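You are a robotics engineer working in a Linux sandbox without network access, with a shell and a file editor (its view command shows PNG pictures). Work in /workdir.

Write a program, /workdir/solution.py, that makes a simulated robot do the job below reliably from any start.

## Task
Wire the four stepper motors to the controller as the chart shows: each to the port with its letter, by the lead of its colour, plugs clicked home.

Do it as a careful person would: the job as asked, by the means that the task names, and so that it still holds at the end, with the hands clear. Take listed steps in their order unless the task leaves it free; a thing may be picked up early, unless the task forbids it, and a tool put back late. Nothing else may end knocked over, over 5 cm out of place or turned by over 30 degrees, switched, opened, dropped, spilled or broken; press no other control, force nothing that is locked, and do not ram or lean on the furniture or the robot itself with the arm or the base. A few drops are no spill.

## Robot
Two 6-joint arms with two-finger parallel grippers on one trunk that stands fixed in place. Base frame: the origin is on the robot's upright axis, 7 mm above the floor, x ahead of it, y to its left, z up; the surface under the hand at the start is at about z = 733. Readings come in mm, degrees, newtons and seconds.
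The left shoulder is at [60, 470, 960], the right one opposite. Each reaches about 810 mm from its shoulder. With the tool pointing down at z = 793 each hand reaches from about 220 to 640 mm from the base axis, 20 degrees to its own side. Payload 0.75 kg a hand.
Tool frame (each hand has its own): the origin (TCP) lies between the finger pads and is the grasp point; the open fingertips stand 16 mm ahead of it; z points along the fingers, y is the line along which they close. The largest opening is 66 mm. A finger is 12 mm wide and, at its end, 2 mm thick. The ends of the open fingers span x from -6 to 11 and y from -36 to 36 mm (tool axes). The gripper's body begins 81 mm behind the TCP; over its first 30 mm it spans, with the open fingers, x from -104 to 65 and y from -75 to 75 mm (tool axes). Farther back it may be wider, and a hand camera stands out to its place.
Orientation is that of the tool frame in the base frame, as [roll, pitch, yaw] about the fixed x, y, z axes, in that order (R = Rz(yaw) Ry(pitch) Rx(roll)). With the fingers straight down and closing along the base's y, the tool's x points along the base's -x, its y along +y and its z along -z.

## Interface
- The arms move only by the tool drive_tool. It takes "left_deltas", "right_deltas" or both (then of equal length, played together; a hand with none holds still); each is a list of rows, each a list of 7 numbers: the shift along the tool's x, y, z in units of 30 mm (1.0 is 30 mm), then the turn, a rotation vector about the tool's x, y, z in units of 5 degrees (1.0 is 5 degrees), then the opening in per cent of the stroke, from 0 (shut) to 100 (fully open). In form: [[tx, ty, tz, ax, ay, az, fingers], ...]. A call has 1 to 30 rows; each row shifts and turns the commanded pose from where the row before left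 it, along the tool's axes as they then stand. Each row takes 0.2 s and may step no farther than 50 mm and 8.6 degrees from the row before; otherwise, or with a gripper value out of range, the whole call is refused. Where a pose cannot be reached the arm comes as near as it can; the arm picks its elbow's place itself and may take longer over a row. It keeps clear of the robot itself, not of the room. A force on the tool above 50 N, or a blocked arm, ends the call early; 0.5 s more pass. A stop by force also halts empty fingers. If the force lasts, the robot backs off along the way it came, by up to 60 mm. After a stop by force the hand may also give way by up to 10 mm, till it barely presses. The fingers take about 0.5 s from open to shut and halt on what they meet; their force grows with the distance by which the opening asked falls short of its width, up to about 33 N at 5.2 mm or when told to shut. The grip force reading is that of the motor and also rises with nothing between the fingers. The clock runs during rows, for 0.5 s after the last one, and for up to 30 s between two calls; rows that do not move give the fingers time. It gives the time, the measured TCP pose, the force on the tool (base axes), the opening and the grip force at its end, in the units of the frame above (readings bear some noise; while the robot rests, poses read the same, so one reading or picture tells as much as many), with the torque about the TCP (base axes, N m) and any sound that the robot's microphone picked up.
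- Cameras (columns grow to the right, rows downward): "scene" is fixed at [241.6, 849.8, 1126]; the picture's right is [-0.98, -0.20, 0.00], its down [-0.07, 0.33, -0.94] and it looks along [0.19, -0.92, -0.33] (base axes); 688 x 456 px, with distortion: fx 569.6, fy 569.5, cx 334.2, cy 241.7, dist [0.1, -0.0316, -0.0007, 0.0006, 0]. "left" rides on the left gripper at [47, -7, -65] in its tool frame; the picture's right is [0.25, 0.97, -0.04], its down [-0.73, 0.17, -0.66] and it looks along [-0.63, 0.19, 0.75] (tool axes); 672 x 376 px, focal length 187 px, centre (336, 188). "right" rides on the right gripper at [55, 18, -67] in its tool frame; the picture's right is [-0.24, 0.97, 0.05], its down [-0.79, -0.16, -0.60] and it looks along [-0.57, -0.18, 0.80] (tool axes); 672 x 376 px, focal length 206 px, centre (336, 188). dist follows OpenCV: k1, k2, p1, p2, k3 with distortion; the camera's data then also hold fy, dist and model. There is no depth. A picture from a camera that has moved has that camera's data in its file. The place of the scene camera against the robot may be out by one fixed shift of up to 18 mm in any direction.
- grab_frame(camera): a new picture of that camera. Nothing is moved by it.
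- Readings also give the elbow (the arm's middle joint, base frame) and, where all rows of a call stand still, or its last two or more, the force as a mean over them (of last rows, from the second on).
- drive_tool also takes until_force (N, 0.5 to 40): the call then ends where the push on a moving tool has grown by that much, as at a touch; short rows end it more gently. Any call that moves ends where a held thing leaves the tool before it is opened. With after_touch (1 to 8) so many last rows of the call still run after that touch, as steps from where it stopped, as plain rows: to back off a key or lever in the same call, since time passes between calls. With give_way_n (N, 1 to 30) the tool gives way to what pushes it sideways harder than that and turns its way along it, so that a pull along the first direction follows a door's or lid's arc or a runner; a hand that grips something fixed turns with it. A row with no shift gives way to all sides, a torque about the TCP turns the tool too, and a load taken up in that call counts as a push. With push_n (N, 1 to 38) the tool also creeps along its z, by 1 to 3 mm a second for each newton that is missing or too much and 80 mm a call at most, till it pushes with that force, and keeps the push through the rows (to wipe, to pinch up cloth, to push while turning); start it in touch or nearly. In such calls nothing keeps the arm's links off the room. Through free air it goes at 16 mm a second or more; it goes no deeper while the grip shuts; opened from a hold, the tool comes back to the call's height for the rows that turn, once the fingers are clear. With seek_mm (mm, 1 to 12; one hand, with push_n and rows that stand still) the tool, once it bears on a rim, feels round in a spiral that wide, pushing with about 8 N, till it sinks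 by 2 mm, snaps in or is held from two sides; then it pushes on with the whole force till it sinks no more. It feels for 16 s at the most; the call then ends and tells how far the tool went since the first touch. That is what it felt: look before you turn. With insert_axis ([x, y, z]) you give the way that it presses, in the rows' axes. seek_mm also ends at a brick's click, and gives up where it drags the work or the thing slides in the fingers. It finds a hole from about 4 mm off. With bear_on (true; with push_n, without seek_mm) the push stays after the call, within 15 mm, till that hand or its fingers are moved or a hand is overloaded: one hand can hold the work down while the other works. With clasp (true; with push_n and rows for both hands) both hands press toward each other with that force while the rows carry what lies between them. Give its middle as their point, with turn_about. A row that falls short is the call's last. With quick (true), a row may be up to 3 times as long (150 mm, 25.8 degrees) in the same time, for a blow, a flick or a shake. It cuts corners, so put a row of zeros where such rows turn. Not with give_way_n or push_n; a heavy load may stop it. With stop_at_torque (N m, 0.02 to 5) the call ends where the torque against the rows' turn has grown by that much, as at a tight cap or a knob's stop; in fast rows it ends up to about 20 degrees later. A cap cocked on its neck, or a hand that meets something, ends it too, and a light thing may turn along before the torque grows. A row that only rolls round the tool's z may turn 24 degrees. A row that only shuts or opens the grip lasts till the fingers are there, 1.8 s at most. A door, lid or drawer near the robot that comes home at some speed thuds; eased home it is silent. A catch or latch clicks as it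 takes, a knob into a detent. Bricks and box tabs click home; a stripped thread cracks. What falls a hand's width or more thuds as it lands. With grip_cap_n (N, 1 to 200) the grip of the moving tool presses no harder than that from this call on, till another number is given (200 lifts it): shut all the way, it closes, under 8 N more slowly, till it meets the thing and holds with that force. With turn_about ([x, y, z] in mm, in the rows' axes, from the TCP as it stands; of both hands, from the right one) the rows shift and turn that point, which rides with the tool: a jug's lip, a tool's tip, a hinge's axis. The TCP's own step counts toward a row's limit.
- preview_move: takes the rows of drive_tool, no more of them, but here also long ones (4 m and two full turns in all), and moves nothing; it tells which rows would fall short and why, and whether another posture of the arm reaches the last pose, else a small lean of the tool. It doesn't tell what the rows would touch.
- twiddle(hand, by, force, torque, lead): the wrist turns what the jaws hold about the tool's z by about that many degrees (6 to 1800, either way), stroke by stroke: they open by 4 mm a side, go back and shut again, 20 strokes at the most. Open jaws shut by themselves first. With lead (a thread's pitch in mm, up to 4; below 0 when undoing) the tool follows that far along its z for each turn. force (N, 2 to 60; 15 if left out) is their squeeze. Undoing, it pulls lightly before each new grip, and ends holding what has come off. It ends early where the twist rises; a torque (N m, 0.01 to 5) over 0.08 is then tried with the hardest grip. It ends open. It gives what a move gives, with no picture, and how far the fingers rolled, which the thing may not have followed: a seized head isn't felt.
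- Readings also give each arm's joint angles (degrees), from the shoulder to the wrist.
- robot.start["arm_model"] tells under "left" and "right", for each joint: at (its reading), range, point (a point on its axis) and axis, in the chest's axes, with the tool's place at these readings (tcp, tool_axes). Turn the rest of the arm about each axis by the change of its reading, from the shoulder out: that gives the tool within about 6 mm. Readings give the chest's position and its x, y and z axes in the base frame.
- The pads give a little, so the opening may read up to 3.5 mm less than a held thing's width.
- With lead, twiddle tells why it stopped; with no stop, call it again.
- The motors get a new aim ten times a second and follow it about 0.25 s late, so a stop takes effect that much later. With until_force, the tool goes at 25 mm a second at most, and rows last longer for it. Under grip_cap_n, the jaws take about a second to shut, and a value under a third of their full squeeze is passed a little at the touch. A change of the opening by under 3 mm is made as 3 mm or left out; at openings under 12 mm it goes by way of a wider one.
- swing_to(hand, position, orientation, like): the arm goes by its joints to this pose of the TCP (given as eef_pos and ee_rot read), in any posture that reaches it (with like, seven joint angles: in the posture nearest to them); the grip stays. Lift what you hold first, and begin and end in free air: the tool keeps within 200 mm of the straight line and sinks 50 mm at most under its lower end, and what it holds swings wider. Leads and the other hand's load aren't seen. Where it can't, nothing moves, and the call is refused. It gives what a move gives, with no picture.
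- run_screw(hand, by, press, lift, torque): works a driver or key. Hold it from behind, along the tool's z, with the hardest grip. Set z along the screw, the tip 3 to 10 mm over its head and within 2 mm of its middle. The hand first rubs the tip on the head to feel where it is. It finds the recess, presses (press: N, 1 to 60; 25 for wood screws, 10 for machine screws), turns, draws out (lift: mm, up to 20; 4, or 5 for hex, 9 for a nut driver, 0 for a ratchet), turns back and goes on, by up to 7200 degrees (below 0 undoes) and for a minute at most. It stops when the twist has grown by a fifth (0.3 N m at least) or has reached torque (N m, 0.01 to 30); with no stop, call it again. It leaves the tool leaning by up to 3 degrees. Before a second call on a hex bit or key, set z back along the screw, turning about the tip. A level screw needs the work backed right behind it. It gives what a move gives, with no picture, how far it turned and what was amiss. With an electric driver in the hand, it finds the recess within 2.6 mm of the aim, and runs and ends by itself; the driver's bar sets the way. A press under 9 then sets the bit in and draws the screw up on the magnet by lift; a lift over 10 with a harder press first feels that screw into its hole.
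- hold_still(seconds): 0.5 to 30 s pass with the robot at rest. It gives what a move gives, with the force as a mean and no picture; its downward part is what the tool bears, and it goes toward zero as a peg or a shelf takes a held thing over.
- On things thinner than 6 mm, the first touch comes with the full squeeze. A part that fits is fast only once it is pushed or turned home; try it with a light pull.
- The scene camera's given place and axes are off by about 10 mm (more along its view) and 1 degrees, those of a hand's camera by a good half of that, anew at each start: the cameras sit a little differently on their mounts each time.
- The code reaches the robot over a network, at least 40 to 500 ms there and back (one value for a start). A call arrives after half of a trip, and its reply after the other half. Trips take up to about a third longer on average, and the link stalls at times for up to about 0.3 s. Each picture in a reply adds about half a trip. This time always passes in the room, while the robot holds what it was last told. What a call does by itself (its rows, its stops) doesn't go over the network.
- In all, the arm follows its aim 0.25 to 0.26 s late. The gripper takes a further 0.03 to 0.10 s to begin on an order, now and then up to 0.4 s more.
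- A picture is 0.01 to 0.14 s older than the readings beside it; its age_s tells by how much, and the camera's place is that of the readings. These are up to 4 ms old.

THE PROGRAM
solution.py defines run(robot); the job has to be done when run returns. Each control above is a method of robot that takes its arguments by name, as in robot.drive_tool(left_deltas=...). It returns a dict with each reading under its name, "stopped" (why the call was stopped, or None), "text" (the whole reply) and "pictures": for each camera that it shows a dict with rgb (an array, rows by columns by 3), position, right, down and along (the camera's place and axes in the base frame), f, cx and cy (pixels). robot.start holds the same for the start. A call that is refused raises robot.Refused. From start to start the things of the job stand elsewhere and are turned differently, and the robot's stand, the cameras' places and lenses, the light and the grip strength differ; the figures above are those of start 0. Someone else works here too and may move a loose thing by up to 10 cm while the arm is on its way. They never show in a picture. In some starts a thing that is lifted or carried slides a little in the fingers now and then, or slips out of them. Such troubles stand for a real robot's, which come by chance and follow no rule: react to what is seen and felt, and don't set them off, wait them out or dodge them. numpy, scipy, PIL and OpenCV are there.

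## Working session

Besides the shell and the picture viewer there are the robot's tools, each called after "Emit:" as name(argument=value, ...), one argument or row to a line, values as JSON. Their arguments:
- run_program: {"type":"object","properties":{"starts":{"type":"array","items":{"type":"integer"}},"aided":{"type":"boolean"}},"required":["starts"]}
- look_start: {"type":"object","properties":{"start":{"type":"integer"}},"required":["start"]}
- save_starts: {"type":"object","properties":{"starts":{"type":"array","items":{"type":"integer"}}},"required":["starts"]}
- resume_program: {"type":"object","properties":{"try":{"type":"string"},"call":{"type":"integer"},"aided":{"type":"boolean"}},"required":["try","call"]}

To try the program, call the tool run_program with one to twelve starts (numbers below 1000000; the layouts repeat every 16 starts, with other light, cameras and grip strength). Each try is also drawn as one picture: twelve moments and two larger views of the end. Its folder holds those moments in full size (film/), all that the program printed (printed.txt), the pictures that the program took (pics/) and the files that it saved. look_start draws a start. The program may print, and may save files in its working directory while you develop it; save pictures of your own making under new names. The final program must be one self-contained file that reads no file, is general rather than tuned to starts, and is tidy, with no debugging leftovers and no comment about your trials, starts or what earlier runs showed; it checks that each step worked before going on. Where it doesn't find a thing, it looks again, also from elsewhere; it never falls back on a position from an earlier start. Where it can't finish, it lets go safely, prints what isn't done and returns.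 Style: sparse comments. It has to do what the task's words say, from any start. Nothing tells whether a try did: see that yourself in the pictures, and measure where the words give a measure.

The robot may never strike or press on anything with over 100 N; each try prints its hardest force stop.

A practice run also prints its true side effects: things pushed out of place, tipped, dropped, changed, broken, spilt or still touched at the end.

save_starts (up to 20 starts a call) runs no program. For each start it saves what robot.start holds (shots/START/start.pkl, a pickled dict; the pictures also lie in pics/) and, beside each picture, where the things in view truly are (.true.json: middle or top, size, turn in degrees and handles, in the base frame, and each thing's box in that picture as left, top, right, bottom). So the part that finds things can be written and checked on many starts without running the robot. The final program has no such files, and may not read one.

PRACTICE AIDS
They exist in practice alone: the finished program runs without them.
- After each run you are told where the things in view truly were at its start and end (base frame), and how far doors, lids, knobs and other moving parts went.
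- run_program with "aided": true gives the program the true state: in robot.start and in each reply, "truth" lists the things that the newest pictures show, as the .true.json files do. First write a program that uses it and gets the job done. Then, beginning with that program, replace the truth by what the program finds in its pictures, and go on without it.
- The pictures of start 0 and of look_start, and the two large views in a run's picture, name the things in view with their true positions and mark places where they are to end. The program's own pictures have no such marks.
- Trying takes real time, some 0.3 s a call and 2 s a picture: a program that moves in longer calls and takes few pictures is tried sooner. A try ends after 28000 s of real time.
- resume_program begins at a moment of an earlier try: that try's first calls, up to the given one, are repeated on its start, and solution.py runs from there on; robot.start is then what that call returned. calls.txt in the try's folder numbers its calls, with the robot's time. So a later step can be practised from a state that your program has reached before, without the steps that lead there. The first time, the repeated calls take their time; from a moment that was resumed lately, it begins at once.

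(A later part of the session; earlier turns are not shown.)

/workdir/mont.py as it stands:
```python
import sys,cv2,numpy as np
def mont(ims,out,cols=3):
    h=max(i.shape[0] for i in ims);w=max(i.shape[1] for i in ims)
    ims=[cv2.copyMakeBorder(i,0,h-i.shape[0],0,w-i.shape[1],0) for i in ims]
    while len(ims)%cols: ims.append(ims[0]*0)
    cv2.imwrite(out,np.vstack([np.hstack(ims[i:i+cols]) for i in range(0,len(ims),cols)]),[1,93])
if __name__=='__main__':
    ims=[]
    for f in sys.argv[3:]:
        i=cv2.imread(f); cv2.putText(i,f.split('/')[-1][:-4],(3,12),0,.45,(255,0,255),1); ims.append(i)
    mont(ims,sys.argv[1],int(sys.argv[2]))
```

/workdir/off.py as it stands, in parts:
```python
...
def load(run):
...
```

```bash
cd /workdir && grep -E "WORK|TROUBLE|INSERT|GAP|held|ASKEW|TEXT|width|cpu" runs/016_start2/notes.txt | cut -c1-170
```

```text
 129.1 #63 WORK red lead to X of the controller [399.89 187.55 750.48] 160.52 MOVE left 10
 145.2 #73 width 16.98 x 0.17
 145.2 #74 held [ 0.26  1.   -0.   -0.05  0.    1.06] [ 0.21  0.81 -1.19 -0.01  2.81  0.81]
 163.8 #84 WORK red lead to X of the controller [431.74 137.11 750.48] 39.5 MOVE left 10
 185.2 #95 width 16.98 x 0.46
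 185.2 #96 held [-0.13 -0.39 -0.02  0.01  0.02 -0.42] [-0.01 -0.11 -1.55 -0.01  3.98  0.12]
 203.6 #106 WORK red lead to X of the controller [433.35 130.68 750.48] 38.17 MOVE left 10
 216.8 #117 width 16.67 x -0.3
 216.8 #118 held [-0.12  0.76  0.03 -0.08  0.02  1.27] [ 0.13  0.66 -1.06 -0.01  5.12  0.61]
 231.4 #128 WORK red lead to X of the controller [432.62 124.42 750.48] 34.45 MOVE left 10
 243.8 #138 width 16.98 x 0.1
 243.8 #139 held [ 0.21  0.78  0.02 -0.05  0.01  0.38] [ 0.33  0.66 -0.78 -0.    3.13 -0.13]
 263.1 #150 WORK red lead to X of the motors [ 434.99 -317.27  750.48] -68.38 PLUG right 40
 275.4 #159 width 16.67 x 0.99
 275.4 #160 held [-1.05  0.08 -0.02  0.04  0.01  0.44] [-0.4   0.48 -1.48 -0.01 -0.4   0.28]
 281.8 #165 held [ 0.73 -0.21  0.    0.05 -0.02  0.67] [ 1.49 -0.   -0.36  0.   -4.64 -0.17]
 294.2 #175 TEXT ['heard: snap']
 297.6 #177 INSERT True probe 0 [ 7.84 -0.23  0.37] [ 45.68  38.17 100.21 -69.59  31.73 -74.83]
 302.0 #181 GAP red lead to X of the motors 0.72 True
 310.2 #185 WORK yellow lead to Y of the controller [324.36 177.4  750.48] 76.77 PLUG left 40
 323.0 #194 width 16.67 x 1.24
 323.0 #195 held [-0.74  0.82 -0.01 -0.05 -0.    0.32] [ 0.23  0.44 -2.2   0.06 -2.45  0.61]
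 330.7 #200 held [ 0.15  0.43 -0.   -0.   -0.    0.07] [ 1.13 -0.01 -2.06  0.03 -2.23  0.69]
 346.4 #212 TEXT ['heard: snap']
 349.4 #214 INSERT True probe 0 [8.   0.75 0.34] [ 47.19  48.18  77.93 -48.17  35.93 -98.81]
 354.9 #218 GAP yellow lead to Y of the controller 0.27 True
 363.7 #222 WORK yellow lead to Y of the motors [ 347.29 -307.66  750.48] -68.83 PLUG right 40
 376.8 #232 width 16.98 x 0.09
 376.8 #233 held [-0.92 -0.66 -0.03  0.05  0.01  0.2 ] [ 0.1   0.   -2.43 -0.01 -0.28 -0.04]
 383.9 #238 held [ 0.88  0.34 -0.02  0.04  0.01 -0.15] [ 1.24  0.57 -0.95  0.01  0.14 -0.21]
 383.9 #238 ASKEW [ 1.24  0.6  -0.93  0.01  0.14 -0.21]
 393.5 #247 TEXT ['heard: snap']
 396.8 #249 INSERT True probe 0 [8.77 0.15 0.07] [  30.87   28.04  122.29 -104.73   20.87  -49.57]
 401.5 #253 GAP yellow lead to Y of the motors 0.17 True
 406.8 #256 WORK blue lead to E of the motors [ 252.96 -349.49  750.48] -105.42 PLUG right 40
 419.7 #265 width 16.67 x 0.45
 419.7 #266 held [-0.91 -0.13 -0.02  0.04  0.01  0.39] [-0.16  0.35 -1.77 -0.01 -0.28  0.26]
 427.6 #271 held [ 0.02 -0.41 -0.    0.04 -0.02  0.29] [ 0.84 -0.06 -1.1  -0.01 -3.42 -0.34]
 437.7 #280 TEXT ['heard: snap']
 441.0 #282 INSERT True probe 0 [ 7.76 -0.48  0.34] [ 39.5   32.84 111.86 -83.01  26.66 -64.83]
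 445.2 #286 GAP blue lead to E of the motors 0.77 True
 453.2 #290 WORK blue lead to E of the controller [399.38 170.23 750.48] 67.86 DRAG None None
 475.2 #300 cord width 2.5
 497.6 #309 WORK blue lead to E of the controller [359.7   86.01 750.48] 73.85 DRAG None None
 508.3 #316 cord width 2.5
 519.2 #324 WORK blue lead to E of the controller [310.44  93.62 750.48] 74.9 DRAG None None
 529.2 #330 cord width 2.8
 541.3 #338 WORK blue lead to E of the controller [394.68  84.42 750.48] 64.51 DRAG None None
 551.9 #345 cord width 2.2
 564.3 #353 WORK green lead to Z of the controller [390.3  251.81 750.48] 99.33 PLUG left 40
 577.9 #363 width 16.67 x -0.16
 577.9 #364 held [-0.75  0.75 -0.03 -0.07  0.01 -0.26] [ 0.2   0.28 -2.71 -0.05 -1.1  -0.16]
 585.8 #369 held [ 0.3   0.43  0.01 -0.03 -0.01  0.83] [ 1.11 -0.07 -1.33 -0.1  -2.36  1.1 ]
 598.4 #379 TEXT ['heard: snap']
 601.5 #381 INSERT True probe 0 [ 8.37  0.42 -0.37] [  50.22   53.52   66.75  -42.41   41.3  -102.91]
 606.7 #385 GAP green lead to Z of the controller -0.07 True
 651.7 #411 WORK green lead to Z of the motors [ 225.   -170.    746.48] 0.0 DRAG False False
 663.3 #418 cord width 1.9
 675.3 #426 WORK green lead to Z of the motors [ 215.63 -211.56  750.48] -172.94 PLUG right 40
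 682.5 #429 TROUBLE its plug has gone
 692.6 #434 WORK green lead to Z of the motors [ 216.79 -211.65  750.48] -172.2 PLUG right 40
 700.0 #437 TROUBLE its plug has gone
 710.4 #442 WORK green lead to Z of the motors [ 216.22 -211.61  750.48] -172.35 PLUG right 40
 717.8 #445 TROUBLE its plug has gone
 730.2 #451 WORK red lead to X of the controller [354.85 130.14 750.48] 48.6 MOVE left 10
 743.5 #462 width 16.98 x 0.18
 743.5 #463 held [ 0.05  0.44  0.04 -0.09  0.02  0.25] [ 0.36  0.38 -0.71 -0.04  4.9  -0.19]
 757.8 #473 WORK red lead to X of the controller [435.15 166.77 750.48] 33.09 PLUG left 40
 769.8 #483 width 16.98 x 0.04
 769.8 #484 held [-1.1   0.81 -0.03 -0.07  0.01  0.21] [-0.12  0.23 -2.81 -0.08 -0.95  0.5 ]
 776.3 #489 held [ 0.08  0.06 -0.01  0.    0.01  0.14] [ 0.96 -0.38 -2.2   0.05 -1.31  0.68]
 796.2 #503 TEXT ['heard: snap']
 799.4 #505 INSERT True probe 0 [8.54 0.53 0.19] [ 42.52  43.59  87.26 -51.78  28.63 -97.45]
 804.6 #509 GAP red lead to X of the controller 0.35 True
 809.9 #512 WORK blue lead to E of the controller [312.93 115.96 750.48] 67.38 PLUG left 40
 821.5 #521 width 16.67 x 0.61
 821.5 #522 held [-0.65  0.89 -0.02 -0.07  0.01  0.13] [ 0.18  0.54 -2.25  0.01 -1.21  0.53]
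 828.9 #527 held [-0.1  -0.21 -0.   -0.04 -0.    0.37] [ 1.1  -0.89 -2.42 -0.06 -2.48  0.88]
 838.5 #535 TEXT ['heard: snap']
 841.6 #537 INSERT True probe 0 [ 7.94 -0.16  0.66] [  53.59   60.14   53.45  -39.99   48.18 -106.48]
 846.7 #541 GAP blue lead to E of the controller 0.34 True
 856.4 #545 WORK green lead to Z of the motors [ 214.44 -227.39  750.48] -165.28 DRAG False False
 867.7 #552 cord width 2.2
 880.2 #560 WORK green lead to Z of the motors [ 291.65 -293.8   750.48] -130.85 PLUG right 40
 893.9 #569 width 16.98 x 1.31
 893.9 #570 held [-1.61 -0.32 -0.02  0.03  0.01  0.32] [-0.82  0.16 -1.85 -0.01 -0.22  0.09]
 902.3 #575 held [-0.18 -0.5  -0.02  0.04  0.01 -0.28] [ 0.46 -0.12 -1.46  0.01 -0.27 -0.5 ]
 941.7 #600 TEXT ['heard: snap']
 944.5 #602 INSERT True probe 4 [ 7.76 -0.67  1.26] [ 50.32  44.87  85.19 -57.36  38.31 -86.05]
 949.3 #606 GAP green lead to Z of the motors -0.06 True
 955.5 #610 GAP yellow lead to Y of the motors 0.31 True
 960.6 #614 GAP blue lead to E of the motors 0.55 True
 965.5 #618 GAP red lead to X of the motors 0.77 True
 970.6 #622 TROUBLE its plug isn't in the socket
 975.8 #626 GAP blue lead to E of the controller 0.47 True
 988.5 #631 GAP green lead to Z of the controller 0.16 True
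 993.3 #635 GAP yellow lead to Y of the controller 0.69 True
 998.2 #639 GAP red lead to X of the controller 0.49 True
1025.6 #657 WORK green lead to Z of the motors [ 533.9  -121.15  750.48] -2.71 PLUG right 45
1029.2 #660 TROUBLE its plug has gone
1035.6 #665 WORK green lead to Z of the motors [ 533.73 -119.14  750.48] -6.03 PLUG right 40
1041.0 #670 TROUBLE its plug has gone
1047.5 #675 WORK green lead to Z of the motors [ 535.32 -119.73  750.48] -7.65 DRAG False False
1058.5 #682 cord width 2.2
1065.4 #686 TEXT ['heard: pop']
1071.0 #690 WORK green lead to Z of the motors [ 541.22 -119.69  750.48] -2.05 DRAG None None
1085.4 #698 cord width 5.9
1088.8 #700 TEXT ['heard: pop']
1100.4 #706 WORK green lead to Z of the motors [ 469.5  -107.88  750.48] 34.01 PLUG right 28
1113.4 #716 width 17.61 x 0.22
1113.4 #717 held None [-2.96  1.8  -6.24 -0.03 27.67  2.29]
1113.4 #717 ASKEW [-1.93  1.46 -2.07 -0.03 27.67  2.29]
1121.0 #722 held None None
1121.0 #722 ASKEW [  0.04  -1.71   3.34   0.3  -25.81  -1.65]
1125.4 #725 held [-0.45 -0.29  0.04  0.   -0.01 -1.74] [-0.76 -0.78  1.85  0.03 -0.43 -1.87]
1172.8 #754 INSERT False probe 5 [ 0.63  2.31 -4.3 ] [  48.3    45.75   80.22  -38.18   40.4  -104.08]
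1178.1 #759 held [-0.22  0.44  0.04 -0.01 -0.01  0.17] [-0.6  -0.16  2.34  0.02 -0.7   0.39]
1195.0 #771 TEXT ['heard: snap']
1198.1 #773 INSERT True probe 1 [ 8.6   2.   -2.67] [  47.02   45.77   79.47  -36.31   40.35 -107.08]
1202.6 #777 GAP green lead to Z of the motors -0.18 True
1209.5 #781 GAP yellow lead to Y of the motors 0.63 True
1214.5 #785 GAP blue lead to E of the motors 0.59 True
1219.3 #789 GAP red lead to X of the motors 0.73 True
1224.3 #793 GAP green lead to Z of the motors -0.21 True
1229.8 #797 GAP blue lead to E of the controller 0.5 True
1242.6 #802 GAP green lead to Z of the controller 0.22 True
1247.2 #806 TROUBLE its plug isn't in the socket
1251.9 #810 GAP red lead to X of the controller 0.48 True
1283.4 #829 WORK yellow lead to Y of the controller [501.06  65.44 750.48] 1.05 PLUG left 40
1295.8 #839 width 17.3 x -4.48
1295.8 #840 held [ 0.01  0.02 -0.04  0.01 -0.03 -0.34] [ 0.87 -0.41 -1.68  0.   -7.77 -1.58]
1301.4 #845 held None [ 0.92 -0.19 -1.62  0.04 -8.85 -1.17]
1301.4 #845 ASKEW [ 1.03 -0.01 -3.01  0.04 -8.85 -1.17]
1305.0 #848 held [ 0.    0.22 -0.02  0.04  0.01 -0.38] [-0.11  0.15 -0.68  0.04  2.17 -0.38]
1322.2 #861 TEXT ['heard: snap']
1325.2 #863 INSERT True probe 0 [ 7.54 -1.4  -1.01] [  44.81   50.6    67.3   -25.94   45.9  -117.89]
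1329.9 #867 GAP yellow lead to Y of the controller 0.93 True
1340.9 #872 GAP yellow lead to Y of the motors 0.66 True
1345.9 #876 GAP blue lead to E of the motors 0.47 True
1350.8 #880 GAP red lead to X of the motors 0.73 True
1355.6 #884 GAP green lead to Z of the motors -0.09 True
1360.8 #888 GAP blue lead to E of the controller 0.61 True
1373.8 #893 GAP green lead to Z of the controller 0.37 True
1378.5 #897 GAP yellow lead to Y of the controller 0.82 True
1383.3 #901 GAP red lead to X of the controller 0.5 True
1389.2 #903 cpu 35.05
```

View /workdir/runs/016_start0/film.png

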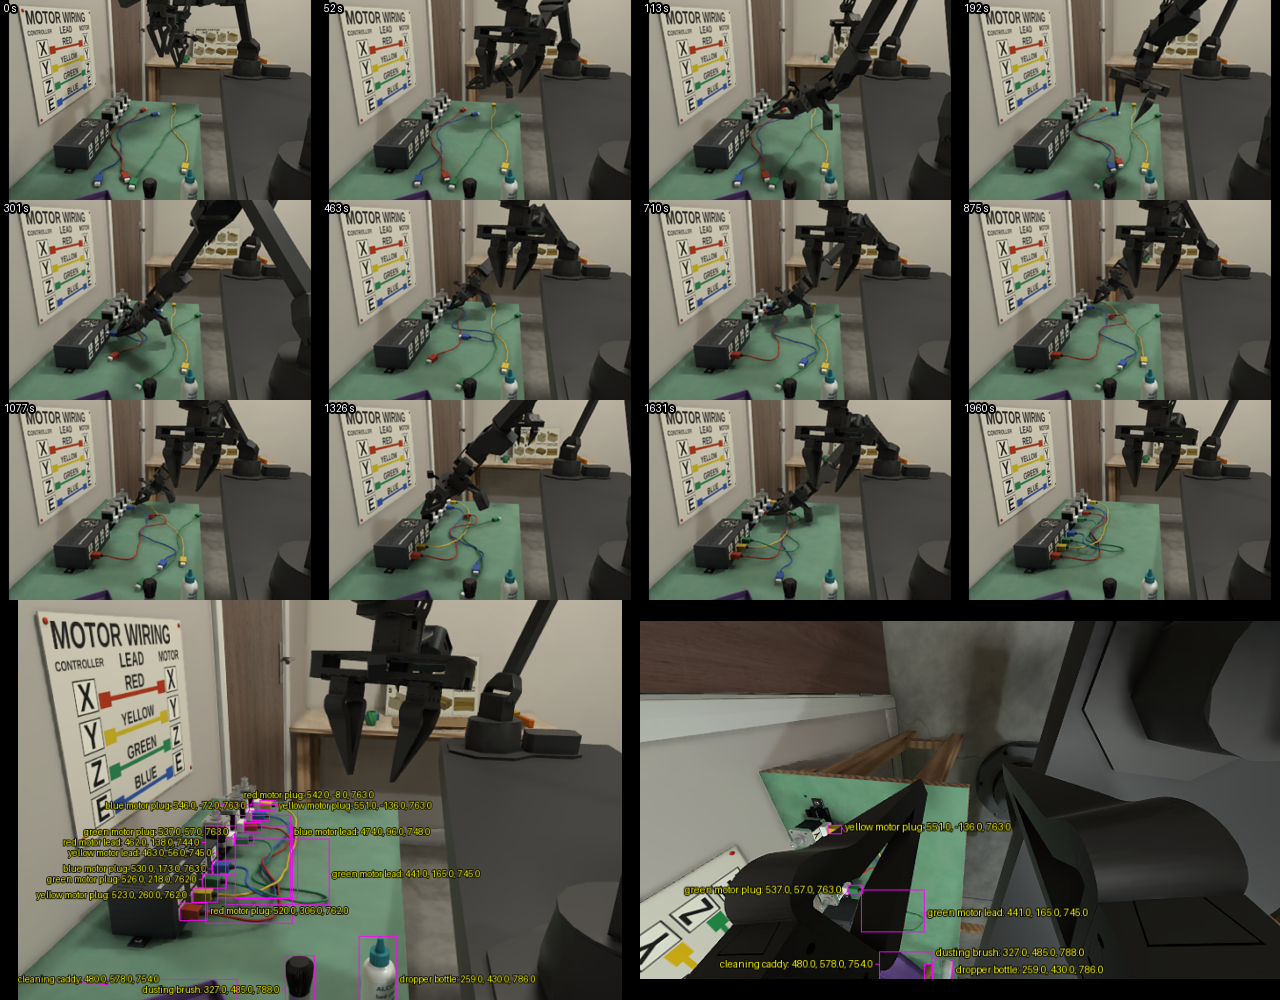

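```bash
cd /workdir && cat > t13.py <<'E'
from off import *
run=sys.argv[1]
b,V=load(run)
M=b.log['moves']
print(M[200]['truth'][:2], M[201]['truth'][:2])
E
python3 t13.py runs/016_start0; sed -n '/#584 held/,/#623 held/p' runs/016_start0/notes.txt | cut -c1-190
```

```text
[{'name': 'green motor plug', 'centre': [373.0, 364.0, 740.0], 'size': [18.0, 14.0, 42.0], 'yaw': -24.0, 'tilt': 90, 'foot_top_z': [733.0, 747.0]}, {'name': 'green motor plug', 'centre': [267.0, -107.0, 740.0], 'size': [18.0, 14.0, 42.0], 'yaw': 153.0, 'tilt': 90, 'foot_top_z': [733.0, 747.0]}] [{'name': 'green motor plug', 'centre': [373.0, 364.0, 740.0], 'size': [18.0, 14.0, 42.0], 'yaw': -24.0, 'tilt': 90, 'foot_top_z': [733.0, 747.0]}, {'name': 'green motor plug', 'centre': [267.0, -107.0, 740.0], 'size': [18.0, 14.0, 42.0], 'yaw': 153.0, 'tilt': 90, 'foot_top_z': [733.0, 747.0]}]
 964.2 #584 held [-0.54 -0.98 -0.03  0.09  0.    0.12] [ 0.74 -0.33 -3.21  0.05 -1.83 -0.11]
 970.0 #589 sight right motors (265, 0.99, array([ 0.33,  0.43,  0.35,  0.09, -0.13,  0.02]))
 970.0 #589   plug 35 0.88 1.0 [-0.09  0.02 -0.02  0.07 -0.    0.18]
 970.0 #589   plug 36 0.92 1.0 [ 1.01  0.57 -3.01 -0.   -1.93 -0.3 ]
 970.0 #589 held [-0.09  0.05 -0.02  0.07 -0.    0.18] [ 1.01  0.52 -2.7  -0.   -1.93 -0.3 ]
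 971.6 #590   creep -7 [-7.77  0.77 -0.46]
 972.6 #591   creep -5 [-5.36  0.26 -0.79]
 973.5 #592   creep -3 [-3.61 -1.16 -0.26]
 974.5 #593   creep -1.3 [-2.14 -0.26 -0.83]
 975.4 #594   creep 0.3 [-0.72  0.22 -0.92]
 976.8 #595   push 4 0 [-0.84  0.95 -1.5 ] [-16.3  -8.3   7.6] [-1.72  0.34 -0.36 -1.92 -0.25  0.71]
 978.1 #596   push 8 0 [-0.63  1.3  -1.66] [-21.9  -9.1   6.7] [-3.    0.14 -0.49 -2.34 -0.5   0.77]
 979.4 #597   push 12 0 [-0.59  1.27 -1.74] [-27.2  -7.5   9.8] [-4.17  0.12 -1.06 -2.33 -0.48  0.89]
 981.6 #598   push 1 2 [-0.82  0.76 -1.17] [ 6.3  9.  -7.8] [-0.82 -1.35  0.85 -1.02  0.07  0.78]
 982.7 #599   push 4 0 [-0.69  0.64 -1.5 ] [-17.   -7.9   5.9] [-1.68  0.38 -0.45 -1.63  0.1   0.47]
 984.1 #600   push 8 0 [-0.51  0.84 -1.52] [-19.6  -3.9   5.6] [-2.98  0.2  -0.65 -1.97 -0.03  0.75]
 985.4 #601   push 12 0 [-0.45  0.98 -1.65] [-23.4  -4.9   7.4] [-4.23  0.05 -1.   -2.12 -0.15  0.68]
 988.0 #602   push 1 2 [-0.65  0.35 -1.65] [-0.6  0.2  4.3] [-0.1   0.32  0.79 -0.83 -0.35  0.31]
 989.3 #603   push 4 0 [-0.35 -0.01 -2.99] [-17.8  -9.8   8.8] [-1.64  0.25 -0.46 -1.39 -0.24  0.69]
 990.7 #604   push 8 0 [-0.46  0.52 -2.82] [-22.1  -7.3   9. ] [-3.02  0.24 -0.67 -2.03 -0.35  0.47]
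 992.0 #605   push 12 0 [-0.49  0.66 -3.1 ] [-25.7  -6.2   8.5] [-4.22  0.04 -0.95 -2.4  -0.47  0.71]
 994.2 #606   push 1 2 [-0.79 -0.07 -2.82] [ 6.3  8.4 -6.8] [-0.88 -1.37  0.77 -0.49 -0.13  0.08]
 995.3 #607   push 4 0 [-0.64  0.08 -3.05] [-14.4  -6.9   6. ] [-1.69  0.38 -0.44 -1.65 -0.08  0.64]
 996.7 #608   push 8 0 [-0.56  0.35 -3.  ] [-19.3  -6.4   6.1] [-2.96  0.23 -0.64 -2.24 -0.2   1.18]
 998.0 #609   push 12 0 [-0.6   0.49 -3.34] [-22.9  -5.6   7.9] [-4.23  0.03 -1.02 -2.08 -0.3   0.63]
1000.2 #610   push 1 2 [-0.85 -1.67 -0.24] [ 7.1  8.7 -7.7] [-0.85 -1.42  0.91 -1.39 -0.06  1.  ]
1001.3 #611   push 4 0 [-0.7  -1.62 -0.25] [-15.2  -7.3   4.8] [-1.7   0.4  -0.43 -1.64  0.08  1.01]
1002.7 #612   push 8 0 [-0.53 -1.43 -0.37] [-22.1  -8.9   6.1] [-2.96  0.19 -0.66 -1.94  0.02  0.94]
1004.0 #613   push 12 0 [-0.56 -0.89 -0.37] [-25.4  -7.9   7.2] [-4.25  0.05 -1.02 -1.94  0.05  0.39]
1006.6 #614   push 1 2 [-0.72  1.06 -3.07] [-0.2  1.3  4.3] [-0.16  0.3   0.9  -1.02 -0.44  0.46]
1007.9 #615   push 4 0 [-0.71  1.19 -3.86] [-18.1 -10.1   9.2] [-1.7   0.33 -0.56 -1.14 -0.29  0.49]
1009.3 #616   push 8 0 [-0.63  1.31 -4.02] [-22.5  -8.    7.1] [-2.98  0.19 -0.61 -2.24 -0.46  1.09]
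1010.6 #617   push 12 0 [-0.25  1.66 -4.19] [-29.9  -8.5   9.1] [-4.18  0.03 -0.9  -2.47 -0.48  1.08]
1012.5 #618 INSERT False probe 5 [-1.17  0.59 -4.26] [ 42.68  46.31  86.84 -58.21  29.82 -91.41]
1017.7 #623 sight right motors (265, 0.99, array([ 0.15,  0.22,  0.63,  0.09, -0.13,  0.04]))
1017.7 #623   plug 34 0.85 1.0 [ 0.05 -0.16 -0.01  0.06 -0.    0.03]
1017.7 #623   plug 36 0.9 1.0 [ 1.24  0.45 -3.   -0.01 -2.76 -0.78]
1017.7 #623 held [ 0.05 -0.16 -0.01  0.06 -0.    0.03] [ 1.23  0.32 -2.57 -0.01 -2.76 -0.78]
```

```bash
cd /workdir && cat > t13.py <<'E'
from off import *
import re
run=sys.argv[1]
b,V=load(run)
M=b.log['moves']
for m in M:
    if 585<=m['n']<=620: print(m['n'],[(t['centre'],t['yaw'],t['tilt'],t['foot_top_z']) for t in m['truth'] if t['name'].startswith('yellow')])
E
python3 t13.py runs/016_start0
```

```text
585 [([287.0, 250.0, 740.0], 11.0, 90, [733.0, 747.0]), ([433.0, -167.0, 784.0], -91.0, 90, [777.0, 791.0])]
586 [([287.0, 250.0, 740.0], 11.0, 90, [733.0, 747.0]), ([510.0, -143.0, 781.0], -86.0, 90, [774.0, 788.0])]
587 [([287.0, 250.0, 740.0], 11.0, 90, [733.0, 747.0]), ([519.0, -140.0, 759.0], -86.0, 89, [752.0, 766.0])]
588 [([288.0, 249.0, 740.0], 9.0, 90, [733.0, 747.0]), ([531.0, -138.0, 758.0], -86.0, 90, [751.0, 765.0])]
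590 [([288.0, 248.0, 740.0], 8.0, 90, [733.0, 747.0]), ([535.0, -137.0, 760.0], -86.0, 90, [753.0, 767.0])]
591 [([288.0, 248.0, 740.0], 7.0, 90, [733.0, 747.0]), ([538.0, -137.0, 759.0], -86.0, 90, [753.0, 766.0])]
592 [([288.0, 246.0, 740.0], 6.0, 90, [733.0, 747.0]), ([540.0, -139.0, 760.0], -86.0, 90, [753.0, 767.0])]
593 [([288.0, 246.0, 740.0], 6.0, 90, [733.0, 747.0]), ([541.0, -138.0, 759.0], -86.0, 90, [752.0, 766.0])]
594 [([288.0, 246.0, 740.0], 6.0, 90, [733.0, 747.0]), ([542.0, -137.0, 759.0], -86.0, 90, [752.0, 766.0])]
595 [([288.0, 246.0, 740.0], 6.0, 90, [733.0, 747.0]), ([542.0, -137.0, 759.0], -87.0, 90, [752.0, 766.0])]
596 [([288.0, 246.0, 740.0], 6.0, 90, [733.0, 747.0]), ([542.0, -136.0, 759.0], -87.0, 89, [752.0, 766.0])]
597 [([288.0, 246.0, 740.0], 6.0, 90, [733.0, 747.0]), ([542.0, -136.0, 759.0], -88.0, 89, [752.0, 767.0])]
598 [([288.0, 246.0, 740.0], 6.0, 90, [733.0, 747.0]), ([542.0, -137.0, 759.0], -86.0, 90, [752.0, 766.0])]
599 [([288.0, 246.0, 740.0], 6.0, 90, [733.0, 747.0]), ([542.0, -137.0, 759.0], -86.0, 90, [752.0, 766.0])]
600 [([288.0, 246.0, 740.0], 6.0, 90, [733.0, 747.0]), ([542.0, -137.0, 759.0], -87.0, 89, [752.0, 766.0])]
601 [([288.0, 246.0, 740.0], 6.0, 90, [733.0, 747.0]), ([542.0, -137.0, 759.0], -87.0, 89, [752.0, 766.0])]
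602 [([288.0, 246.0, 740.0], 6.0, 90, [733.0, 747.0]), ([542.0, -137.0, 759.0], -86.0, 90, [752.0, 766.0])]
603 [([288.0, 246.0, 740.0], 6.0, 90, [733.0, 747.0]), ([542.0, -137.0, 758.0], -86.0, 90, [751.0, 765.0])]
604 [([288.0, 246.0, 740.0], 6.0, 90, [733.0, 747.0]), ([542.0, -137.0, 758.0], -87.0, 90, [751.0, 765.0])]
605 [([288.0, 246.0, 740.0], 6.0, 90, [733.0, 747.0]), ([542.0, -137.0, 758.0], -88.0, 89, [750.0, 765.0])]
606 [([288.0, 246.0, 740.0], 5.0, 90, [733.0, 747.0]), ([542.0, -137.0, 757.0], -86.0, 90, [750.0, 764.0])]
607 [([288.0, 246.0, 740.0], 5.0, 90, [733.0, 747.0]), ([542.0, -137.0, 757.0], -86.0, 90, [751.0, 764.0])]
608 [([288.0, 246.0, 740.0], 5.0, 90, [733.0, 747.0]), ([542.0, -137.0, 758.0], -87.0, 90, [750.0, 765.0])]
609 [([288.0, 246.0, 740.0], 5.0, 90, [733.0, 747.0]), ([542.0, -137.0, 758.0], -87.0, 89, [750.0, 765.0])]
610 [([288.0, 245.0, 740.0], 5.0, 90, [733.0, 747.0]), ([542.0, -139.0, 760.0], -86.0, 90, [753.0, 767.0])]
611 [([288.0, 245.0, 740.0], 5.0, 90, [733.0, 747.0]), ([542.0, -139.0, 761.0], -86.0, 90, [753.0, 768.0])]
612 [([288.0, 245.0, 740.0], 5.0, 90, [733.0, 747.0]), ([542.0, -139.0, 761.0], -87.0, 89, [753.0, 768.0])]
613 [([288.0, 245.0, 740.0], 5.0, 90, [733.0, 747.0]), ([542.0, -139.0, 761.0], -87.0, 89, [753.0, 768.0])]
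614 [([288.0, 245.0, 740.0], 5.0, 90, [733.0, 747.0]), ([542.0, -136.0, 757.0], -86.0, 90, [750.0, 764.0])]
615 [([288.0, 245.0, 740.0], 5.0, 90, [733.0, 747.0]), ([542.0, -136.0, 757.0], -86.0, 90, [750.0, 764.0])]
616 [([288.0, 245.0, 740.0], 5.0, 90, [733.0, 747.0]), ([542.0, -136.0, 757.0], -87.0, 90, [750.0, 764.0])]
617 [([288.0, 245.0, 740.0], 5.0, 90, [733.0, 747.0]), ([542.0, -136.0, 757.0], -87.0, 89, [750.0, 764.0])]
618 [([288.0, 245.0, 740.0], 5.0, 90, [733.0, 747.0]), ([542.0, -136.0, 756.0], -88.0, 89, [749.0, 764.0])]
619 [([288.0, 246.0, 740.0], 5.0, 90, [733.0, 747.0]), ([531.0, -132.0, 756.0], -85.0, 90, [749.0, 763.0])]
620 [([288.0, 246.0, 740.0], 5.0, 90, [733.0, 747.0]), ([522.0, -140.0, 760.0], -86.0, 90, [753.0, 767.0])]
```

```bash
cd /workdir && for s in 0 2; do grep -E "  down|width" -A1 runs/016_start$s/notes.txt | grep -E "  down|width" | cut -c1-120 | awk '{printf "%s\n",$0}' | head -60; echo; done
```

```text
 140.7 #68   down 1 [-0.51  0.21 -0.3 ] [ 1.6 -0.9  4.5]
 141.7 #69   down 3 [-0.22  0.11 -0.3 ] [-10.2   3.5   7.4]
 143.2 #70 cord width 2.6
 172.6 #85   down 1 [ 0.21 -0.83  0.01] [-11.    4.3   8. ]
 173.5 #86   down 3 [ 1.2  -0.97 -0.29] [ 2.3 -1.7 12.7]
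 175.1 #87 cord width 2.6
 213.3 #103   down 1 [ 0.54 -1.29  0.22] [-0.8  0.7  6. ]
 214.3 #104   down 3 [ 0.54 -1.19  0.22] [-2.   1.7  8.7]
 215.8 #105 cord width 2.2
 248.7 #122   down 1 [ 0.17 -0.67  1.36] [-7.3  6.4  7.6]
 250.2 #123 width 17.89 x 0.69
 387.1 #210   down 1 [1.03 2.8  0.7 ] [-11.6  -9.5   5.1]
 388.0 #211   down 3 [1.13 2.6  0.71] [8.2 6.6 8.8]
 389.6 #212 width 16.87 x 2.14
 417.8 #231   down 1 [2.2  2.71 1.5 ] [-6.5 -6.5  5.9]
 419.3 #232 width 16.87 x 1.45
 526.4 #303   down 1 [ 2.38 -1.36  1.05] [-3.9  0.8  5.4]
 528.0 #304 width 16.87 x 0.67
 626.6 #356   down 1 [3.   2.52 2.5 ] [-6.3 -3.5  3. ]
 628.2 #357 width 16.87 x 2.02
 658.3 #376   down 1 [0.4  0.4  1.35] [-3.  -4.1  7.4]
 660.3 #377 width 18.19 x -0.16
 848.4 #497   down 1 [1.4  0.27 1.41] [-5.9 -9.8  7.1]
 850.0 #498 width 16.87 x -0.07
 962.7 #582   down 1 [0.03 1.13 1.24] [-7.3 -8.7 10.6]
 964.2 #583 width 16.87 x -0.01
1133.5 #705   down 1 [ 0.97 -0.19  1.3 ] [-5.8 -7.3  9.9]
1135.0 #706 width 16.87 x -0.92
1227.5 #768   down 1 [ 1.2  -2.42  1.46] [-3.6  4.8  7.4]
1229.1 #769 width 16.87 x 2.52
1345.7 #852   down 1 [1.68 1.35 0.39] [ -9.  -14.3   4.6]
1346.7 #853   down 3 [1.68 1.36 0.29] [5.4 6.2 6.2]
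1348.2 #854 width 16.87 x 2.22
1389.0 #875   down 1 [2.06 1.56 1.74] [-4.9 -8.9  4. ]
1390.6 #876 width 16.87 x 0.04
1462.4 #915   down 1 [-0.05  0.69  0.87] [-6.8  2.   9.6]
1463.4 #916   down 3 [-0.05  0.69  0.77] [-6.8  3.  13.9]
1464.9 #917 width 16.87 x -0.72
1513.2 #951   down 1 [2.18 1.62 2.62] [-11.5 -15.5   6.3]
1514.7 #952 width 16.87 x -0.9
1548.1 #970   down 1 [-0.45 -0.07  0.16] [-0.9 -1.1  6. ]
1549.1 #971   down 3 [-0.05  0.42  0.14] [ -6.5 -10.3   9.6]
1550.6 #972 cord width 1.3
1581.4 #989   down 1 [ 1.61 -0.19  0.64] [-1.1 -8.2  6.3]
1582.3 #990   down 3 [ 1.7  -0.08  0.55] [-0.4 -3.2  6.3]
1583.9 #991 width 17.28 x -0.9
1727.4 #1084   down 1 [ 0.32 -0.94  1.58] [-7.1 14.   8.2]
1729.2 #1085 width 16.87 x -0.86
1806.5 #1141   down 1 [0.49 0.24 1.02] [-7.   5.4  7.4]
1808.0 #1142 width 16.87 x -0.18

 142.7 #71   down 1 [-0.18 -0.69  0.11] [-9.7  8.5  5.1]
 143.7 #72   down 3 [-0.08 -0.69  0.11] [-9.7  7.9  7.6]
 145.2 #73 width 16.98 x 0.17
 182.7 #93   down 1 [-0.93  0.49  0.04] [-5.5  4.7  8.1]
 183.7 #94   down 3 [-0.93  0.49  0.04] [-5.5  4.8  7.5]
 185.2 #95 width 16.98 x 0.46
 214.3 #115   down 1 [ 1.05 -0.84  0.44] [ 1.7 -2.5  3.1]
 215.2 #116   down 3 [ 1.05 -0.84  0.14] [-1.2  1.   6.4]
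 216.8 #117 width 16.67 x -0.3
 241.2 #136   down 1 [-0.33  0.25  0.25] [-1.3  1.1  5.9]
 242.2 #137   down 3 [-0.23  0.15  0.25] [-4.4  5.1  8.1]
 243.8 #138 width 16.98 x 0.1
 273.9 #158   down 1 [2.55 2.02 1.63] [-5.8 -3.4  8.1]
 275.4 #159 width 16.67 x 0.99
 321.4 #193   down 1 [ 0.09 -1.31  1.62] [-1.9  3.1  8.5]
 323.0 #194 width 16.67 x 1.24
 375.0 #231   down 1 [0.43 0.26 1.63] [-5.  -4.1  9.3]
 376.8 #232 width 16.98 x 0.09
 418.2 #264   down 1 [0.72 0.26 1.69] [-3.  -5.1 10.5]
 419.7 #265 width 16.67 x 0.45
 472.8 #298   down 1 [1.94 0.84 0.38] [-6.5  9.5  4.9]
 473.7 #299   down 3 [2.04 0.84 0.38] [-6.7 10.3  7.2]
 475.2 #300 cord width 2.5
 505.9 #314   down 1 [1.46 0.4  0.34] [-6.3  9.8  5.9]
 506.8 #315   down 3 [1.68 0.42 0.23] [-0.5 -0.2 10. ]
 508.3 #316 cord width 2.5
 527.6 #329   down 1 [ 0.24 -0.98  3.52] [-7.2 13.4  9.6]
 529.2 #330 cord width 2.8
 549.5 #343   down 1 [0.96 0.22 0.27] [-9.5 13.9  5.9]
 550.4 #344   down 3 [1.18 0.24 0.27] [ 4.1 -5.9  9.1]
 551.9 #345 cord width 2.2
 576.4 #362   down 1 [0.93 0.28 1.06] [-8.7 10.2  8.6]
 577.9 #363 width 16.67 x -0.16
 660.8 #416   down 1 [-0.09 -0.67  0.84] [-3.4 -1.7  8.7]
 661.8 #417   down 3 [ 0.01 -0.47  0.84] [-5.  -6.2 14.2]
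 663.3 #418 cord width 1.9
 741.0 #460   down 1 [-0.04 -0.21  0.69] [ 0.3 -0.6  6.4]
 741.9 #461   down 3 [ 0.18 -0.4   0.55] [-5.4  9.6 10.5]
 743.5 #462 width 16.98 x 0.18
 767.4 #481   down 1 [-0.01  0.03  0.79] [-6.3  8.   8.4]
 768.3 #482   down 3 [-0.02 -0.07  0.77] [-8.1  7.6  8.8]
 769.8 #483 width 16.98 x 0.04
 820.0 #520   down 1 [ 0.79 -1.03  1.79] [-3.5  9.5  9.6]
 821.5 #521 width 16.67 x 0.61
 865.3 #550   down 1 [-1.15  1.5   0.79] [-0.3 -0.5  8.6]
 866.2 #551   down 3 [-1.08  1.46  0.76] [-2.7 -0.6 15.9]
 867.7 #552 cord width 2.2
 892.4 #568   down 1 [1.36 0.5  1.65] [-6.2 -5.7  8.8]
 893.9 #569 width 16.98 x 1.31
1056.0 #680   down 1 [-0.38  0.52  0.16] [-5.8 -5.1  5.6]
1057.0 #681   down 3 [-0.28  0.52  0.16] [ -9.6 -11.6   7.1]
1058.5 #682 cord width 2.2
1083.8 #697   down 1 [1.15 0.96 2.27] [-8.7 -6.1  5.1]
1085.4 #698 cord width 5.9
1111.0 #714   down 1 [ 0.21 -0.97  0.8 ] [-4.7 -4.9 11.7]
1111.9 #715   down 3 [ 0.22 -0.96  0.71] [-5.5 -7.  14.1]
1113.4 #716 width 17.61 x 0.22
1294.2 #838   down 1 [ 4.39 -2.11  5.97] [-4.1  5.7  6.7]
1295.8 #839 width 17.3 x -4.48
```

```bash
cd /workdir && for r in "238,253" "504,519" "812,825" "1020,1066"; do awk -v a=${r%,*} -v b=${r#*,} '{n=substr($2,2)+0; if(n>a&&n<=b) print}' runs/016_start0/notes.txt | grep -v "  plug\|sight" | cut -c8-130; echo; done
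```

```text
#239   creep -7 [-5.99  2.18  0.76]
#240   creep -5 [-4.69  0.3   0.04]
#241   creep -3 [-3.44 -0.59 -0.43]
#242   creep -1.3 [-0.85  1.6   0.54]
#243   creep 0.3 [-0.33  0.7  -0.56]
#244   push 4 0 [ 2.36 -0.43 -1.24] [-9.3 -2.3  3.6] [-1.79  0.29 -0.65 -0.71  0.22 -0.3 ]
#245   push 8 0 [ 4.17  0.71 -1.14] [-17.8  -7.2   4.2] [-3.48  0.16 -0.68 -1.42  0.11  0.16]
#246   push 12 0 [ 5.82  0.96 -1.27] [-21.7  -8.2   3.9] [-4.95  0.11 -1.21 -1.46  0.23  0.22]
#247   push 14 0 [ 6.43  1.18 -1.36] [-27.2 -10.    6.1] [-5.8   0.18 -1.7  -1.15  0.29  0.04]
#248   push 17 0 [ 6.57  1.36 -1.5 ] [-30.4 -12.4   7.3] [-6.04 -0.01 -1.76 -2.04 -0.24  0.91]
#249   push 17 5 [ 7.33  1.61 -1.94] [-8.7 13.2 -6.6] [-5.97 -1.91 -0.29 -1.98 -0.48 -0.37]
#250   push 20 0 [ 7.45  1.83 -2.09] [-36.  -17.1   5.6] [-6.   -0.12 -2.24 -2.17 -0.7   0.88]
#251   push 20 5 [ 8.1   1.77 -2.38] [-10.1  12.5  -6.7] [-6.03 -2.1  -0.62 -1.91 -0.87 -0.82]
#252   push 23 0 [ 8.4   1.95 -2.47] [-38.6 -17.7   7.2] [-5.97 -0.26 -2.71 -2.1  -0.9   0.53]
#253 INSERT False probe 0 [ 8.28  0.82 -1.73] [ 47.97  52.82  72.66 -52.03  36.71 -93.44]

#505   creep -7 [-7.58  0.85 -0.53]
#506   creep -5 [-5.45 -0.07 -0.28]
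#507   creep -3 [-3.59 -0.07  0.01]
#508   creep -1.3 [-1.34  0.49 -0.44]
#509   creep 0.3 [0.56 1.64 0.21]
#510   push 4 0 [ 1.64  1.3  -0.94] [-14.4  -6.6   4.7] [-1.67  0.03 -0.1  -1.25 -0.22  0.55]
#511   push 8 0 [ 3.5   0.24 -0.86] [-14.8  -4.5   4.3] [-2.78  0.01 -0.41 -1.76  0.05  0.7 ]
#512   push 12 0 [ 3.94  0.39 -1.09] [-22.   -6.7   4.2] [-4.24 -0.17 -0.64 -2.38 -0.01  1.18]
#513   push 14 0 [ 4.5   0.95 -1.22] [-26.9  -7.1   5.1] [-4.96 -0.31 -0.79 -1.93 -0.15  1.12]
#514   push 17 0 [ 4.63  1.2  -1.41] [-31.3  -8.6   8.5] [-5.87 -0.34 -1.15 -2.24 -0.26  1.62]
#515   push 17 5 [ 5.07  1.09 -1.65] [-11.9   9.8  -6.1] [-5.78 -1.94  0.21 -2.71 -0.82  1.22]
#516   push 20 0 [ 5.19  1.22 -1.78] [-35.9  -8.4   8.3] [-6.04 -0.47 -1.46 -2.68 -1.04  1.83]
#517   push 20 5 [ 5.25  1.24 -1.92] [-16.3   8.3  -3.5] [-6.11 -2.13 -0.05 -2.85 -1.29  1.03]
#518   push 23 0 [ 5.35  1.48 -1.92] [-40.9 -12.9   7. ] [-6.1  -0.62 -2.01 -2.   -1.38  1.07]
#519 INSERT False probe 0 [ 5.22  0.35 -1.62] [  41.02   45.47   84.78  -46.3    29.47 -102.48]

#813   creep -7 [-5.79  1.97 -0.4 ]
#814   creep -5 [-4.47  1.01  0.09]
#815   creep -3 [-3.78 -0.47 -0.92]
#816   creep -1.3 [-1.17  0.91 -0.47]
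#817   creep 0.3 [ 0.38  0.31 -0.38]
#818   push 4 0 [ 1.84  1.98 -1.53] [-12.2   2.5   2.9] [-1.57  0.64 -1.16 -1.18  0.34  0.52]
#819   push 8 0 [ 3.86  1.02 -1.75] [-15.9   1.7   1.5] [-2.64  0.5  -1.44 -0.83  0.47  0.28]
#820   push 12 0 [ 5.23  0.74 -1.89] [-19.5   0.6   6.2] [-3.63  0.44 -1.75 -2.3   0.42  1.33]
#821   push 14 0 [ 6.18  1.   -1.95] [-24.4   0.9   4.8] [-4.11  0.45 -2.2  -1.67  0.43  0.72]
#822   push 17 0 [ 6.74  0.95 -2.22] [-29.7   1.5   6.8] [-4.96  0.3  -2.56 -1.23  0.42 -0.08]
#823   push 20 0 [ 7.16  0.86 -2.38] [-31.4  -1.7   8.5] [-5.67  0.23 -2.83 -1.78  0.48  0.45]
#824   push 23 0 [ 7.41  0.76 -2.68] [-39.9   3.3  10.1] [-6.2   0.08 -2.99 -2.85  0.32  1.29]
#825 INSERT False probe 0 [ 7.12  0.88 -2.36] [ 32.24  33.25 109.01 -61.29  20.79 -85.92]

#1021   creep -7 [-6.91 -0.51 -1.7 ]
#1022   creep -5 [-4.58  1.04 -0.42]
#1023   creep -3 [-4.15 -0.23 -2.65]
#1024   creep -1.3 [-1.3   1.35  2.13]
#1025   creep 0.3 [0.58 1.5  1.41]
#1026   push 4 0 [1.36 1.49 0.49] [-13.5  -8.7   5.5] [-1.9  -0.01  0.36 -1.46 -0.29  0.83]
#1027   push 8 0 [1.67 1.74 0.32] [-26.5 -18.    9.3] [-3.79 -0.08  0.15 -1.62 -0.59  0.51]
#1028   push 12 0 [1.65 2.31 0.08] [-30.7 -18.   10.1] [-5.56 -0.07 -0.28 -1.85 -0.64  0.64]
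#1029   push 1 2 [ 1.16 -0.7   1.65] [ 6.2 10.1 -7.7] [-0.6  -1.77  1.56 -1.22 -0.33  1.18]
#1030   push 4 0 [ 1.3  -0.52  1.51] [-15.8 -13.4   6.5] [-1.96  0.2  -0.07 -0.93 -0.38  0.55]
#1031   push 8 0 [ 1.46 -0.12  1.43] [-23.2 -15.5   8.4] [-3.78  0.03 -0.21 -1.04 -0.46  0.34]
#1032   push 12 0 [1.55 0.13 1.  ] [-26.5 -10.5   7.6] [-5.56 -0.17 -0.12 -1.92 -0.72  0.96]
#1033   push 1 2 [1.07 0.11 0.83] [ 7.3 11.4 -5.6] [ 0.06 -1.56  1.41 -0.75 -0.39  0.55]
#1034   push 4 0 [1.57 0.77 0.06] [-19.8 -17.5   9.6] [-1.95 -0.01  0.3  -1.24 -0.47  0.58]
#1035   push 8 0 [ 1.73  1.07 -0.22] [-27.5 -18.4  11.1] [-3.76  0.02 -0.11 -1.42 -0.55  0.44]
#1036   push 12 0 [ 1.45  1.66 -0.54] [-26.7  -9.6   8. ] [-5.64 -0.2  -0.05 -1.96 -0.92  0.77]
#1037   push 1 2 [ 1.29 -1.03 -0.35] [ 8.6 13.5 -8.2] [-0.6  -1.72  1.32 -0.88 -0.13  0.84]
#1038   push 4 0 [ 2.48 -1.88 -2.2 ] [-12.9  -9.6   3.8] [-1.82 -0.02  0.03 -0.81 -0.04  0.28]
#1039   push 8 0 [ 3.4  -0.5  -2.36] [-20.3 -12.4   6.5] [-3.73 -0.15  0.13 -1.18  0.    0.38]
#1040   push 12 0 [ 6.09  0.17 -2.3 ] [-21.2  -9.6   5.6] [-5.35 -0.37  0.17 -1.5   0.12  0.86]
#1041   push 14 0 [ 6.64  0.35 -2.52] [-29.8 -17.3   8.1] [-5.67 -0.27 -0.48 -1.6  -0.13  0.84]
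#1042   push 17 0 [ 6.57  0.34 -2.76] [-29.8 -12.8   7.6] [-5.8  -0.62 -0.36 -2.26 -1.1   1.2 ]
#1043   push 17 5 [ 6.81  0.5  -2.85] [-8.  14.6 -6.9] [-5.68 -2.29  0.18 -1.9  -0.56  0.63]
#1044   push 20 0 [ 7.18  0.35 -2.96] [-35.6 -23.1   8.6] [-5.67 -0.66 -0.86 -2.51 -1.2   1.35]
#1045 INSERT False probe 3 [ 6.85 -0.54 -2.77] [ 54.69  63.61  56.18 -61.17  45.44 -85.04]
#1049 GAP red lead to X of the motors 3.26 False
#1054   push 14 0 [ 6.34  1.04 -0.35] [-20.6  -4.6   2.4] [-5.62 -0.67  0.11 -2.27 -1.    0.67]
#1055   push 17 0 [ 6.6   1.24 -0.51] [-35.  -23.2   5.4] [-5.65 -0.77 -0.34 -2.23 -1.49  1.12]
#1060 GAP red lead to X of the motors 2.95 False
#1065   push 14 0 [6.15 0.95 0.04] [-24.6  -9.1   3.6] [-5.69 -0.61  0.21 -2.3  -1.08  0.89]
#1066 TEXT ['heard: snap']
#1066   push 14 5 [ 8.72  1.02 -0.47] [ -0.9  20.  -10.2] [-5.45 -2.67  1.42 -2.35 -1.22  0.61]
```

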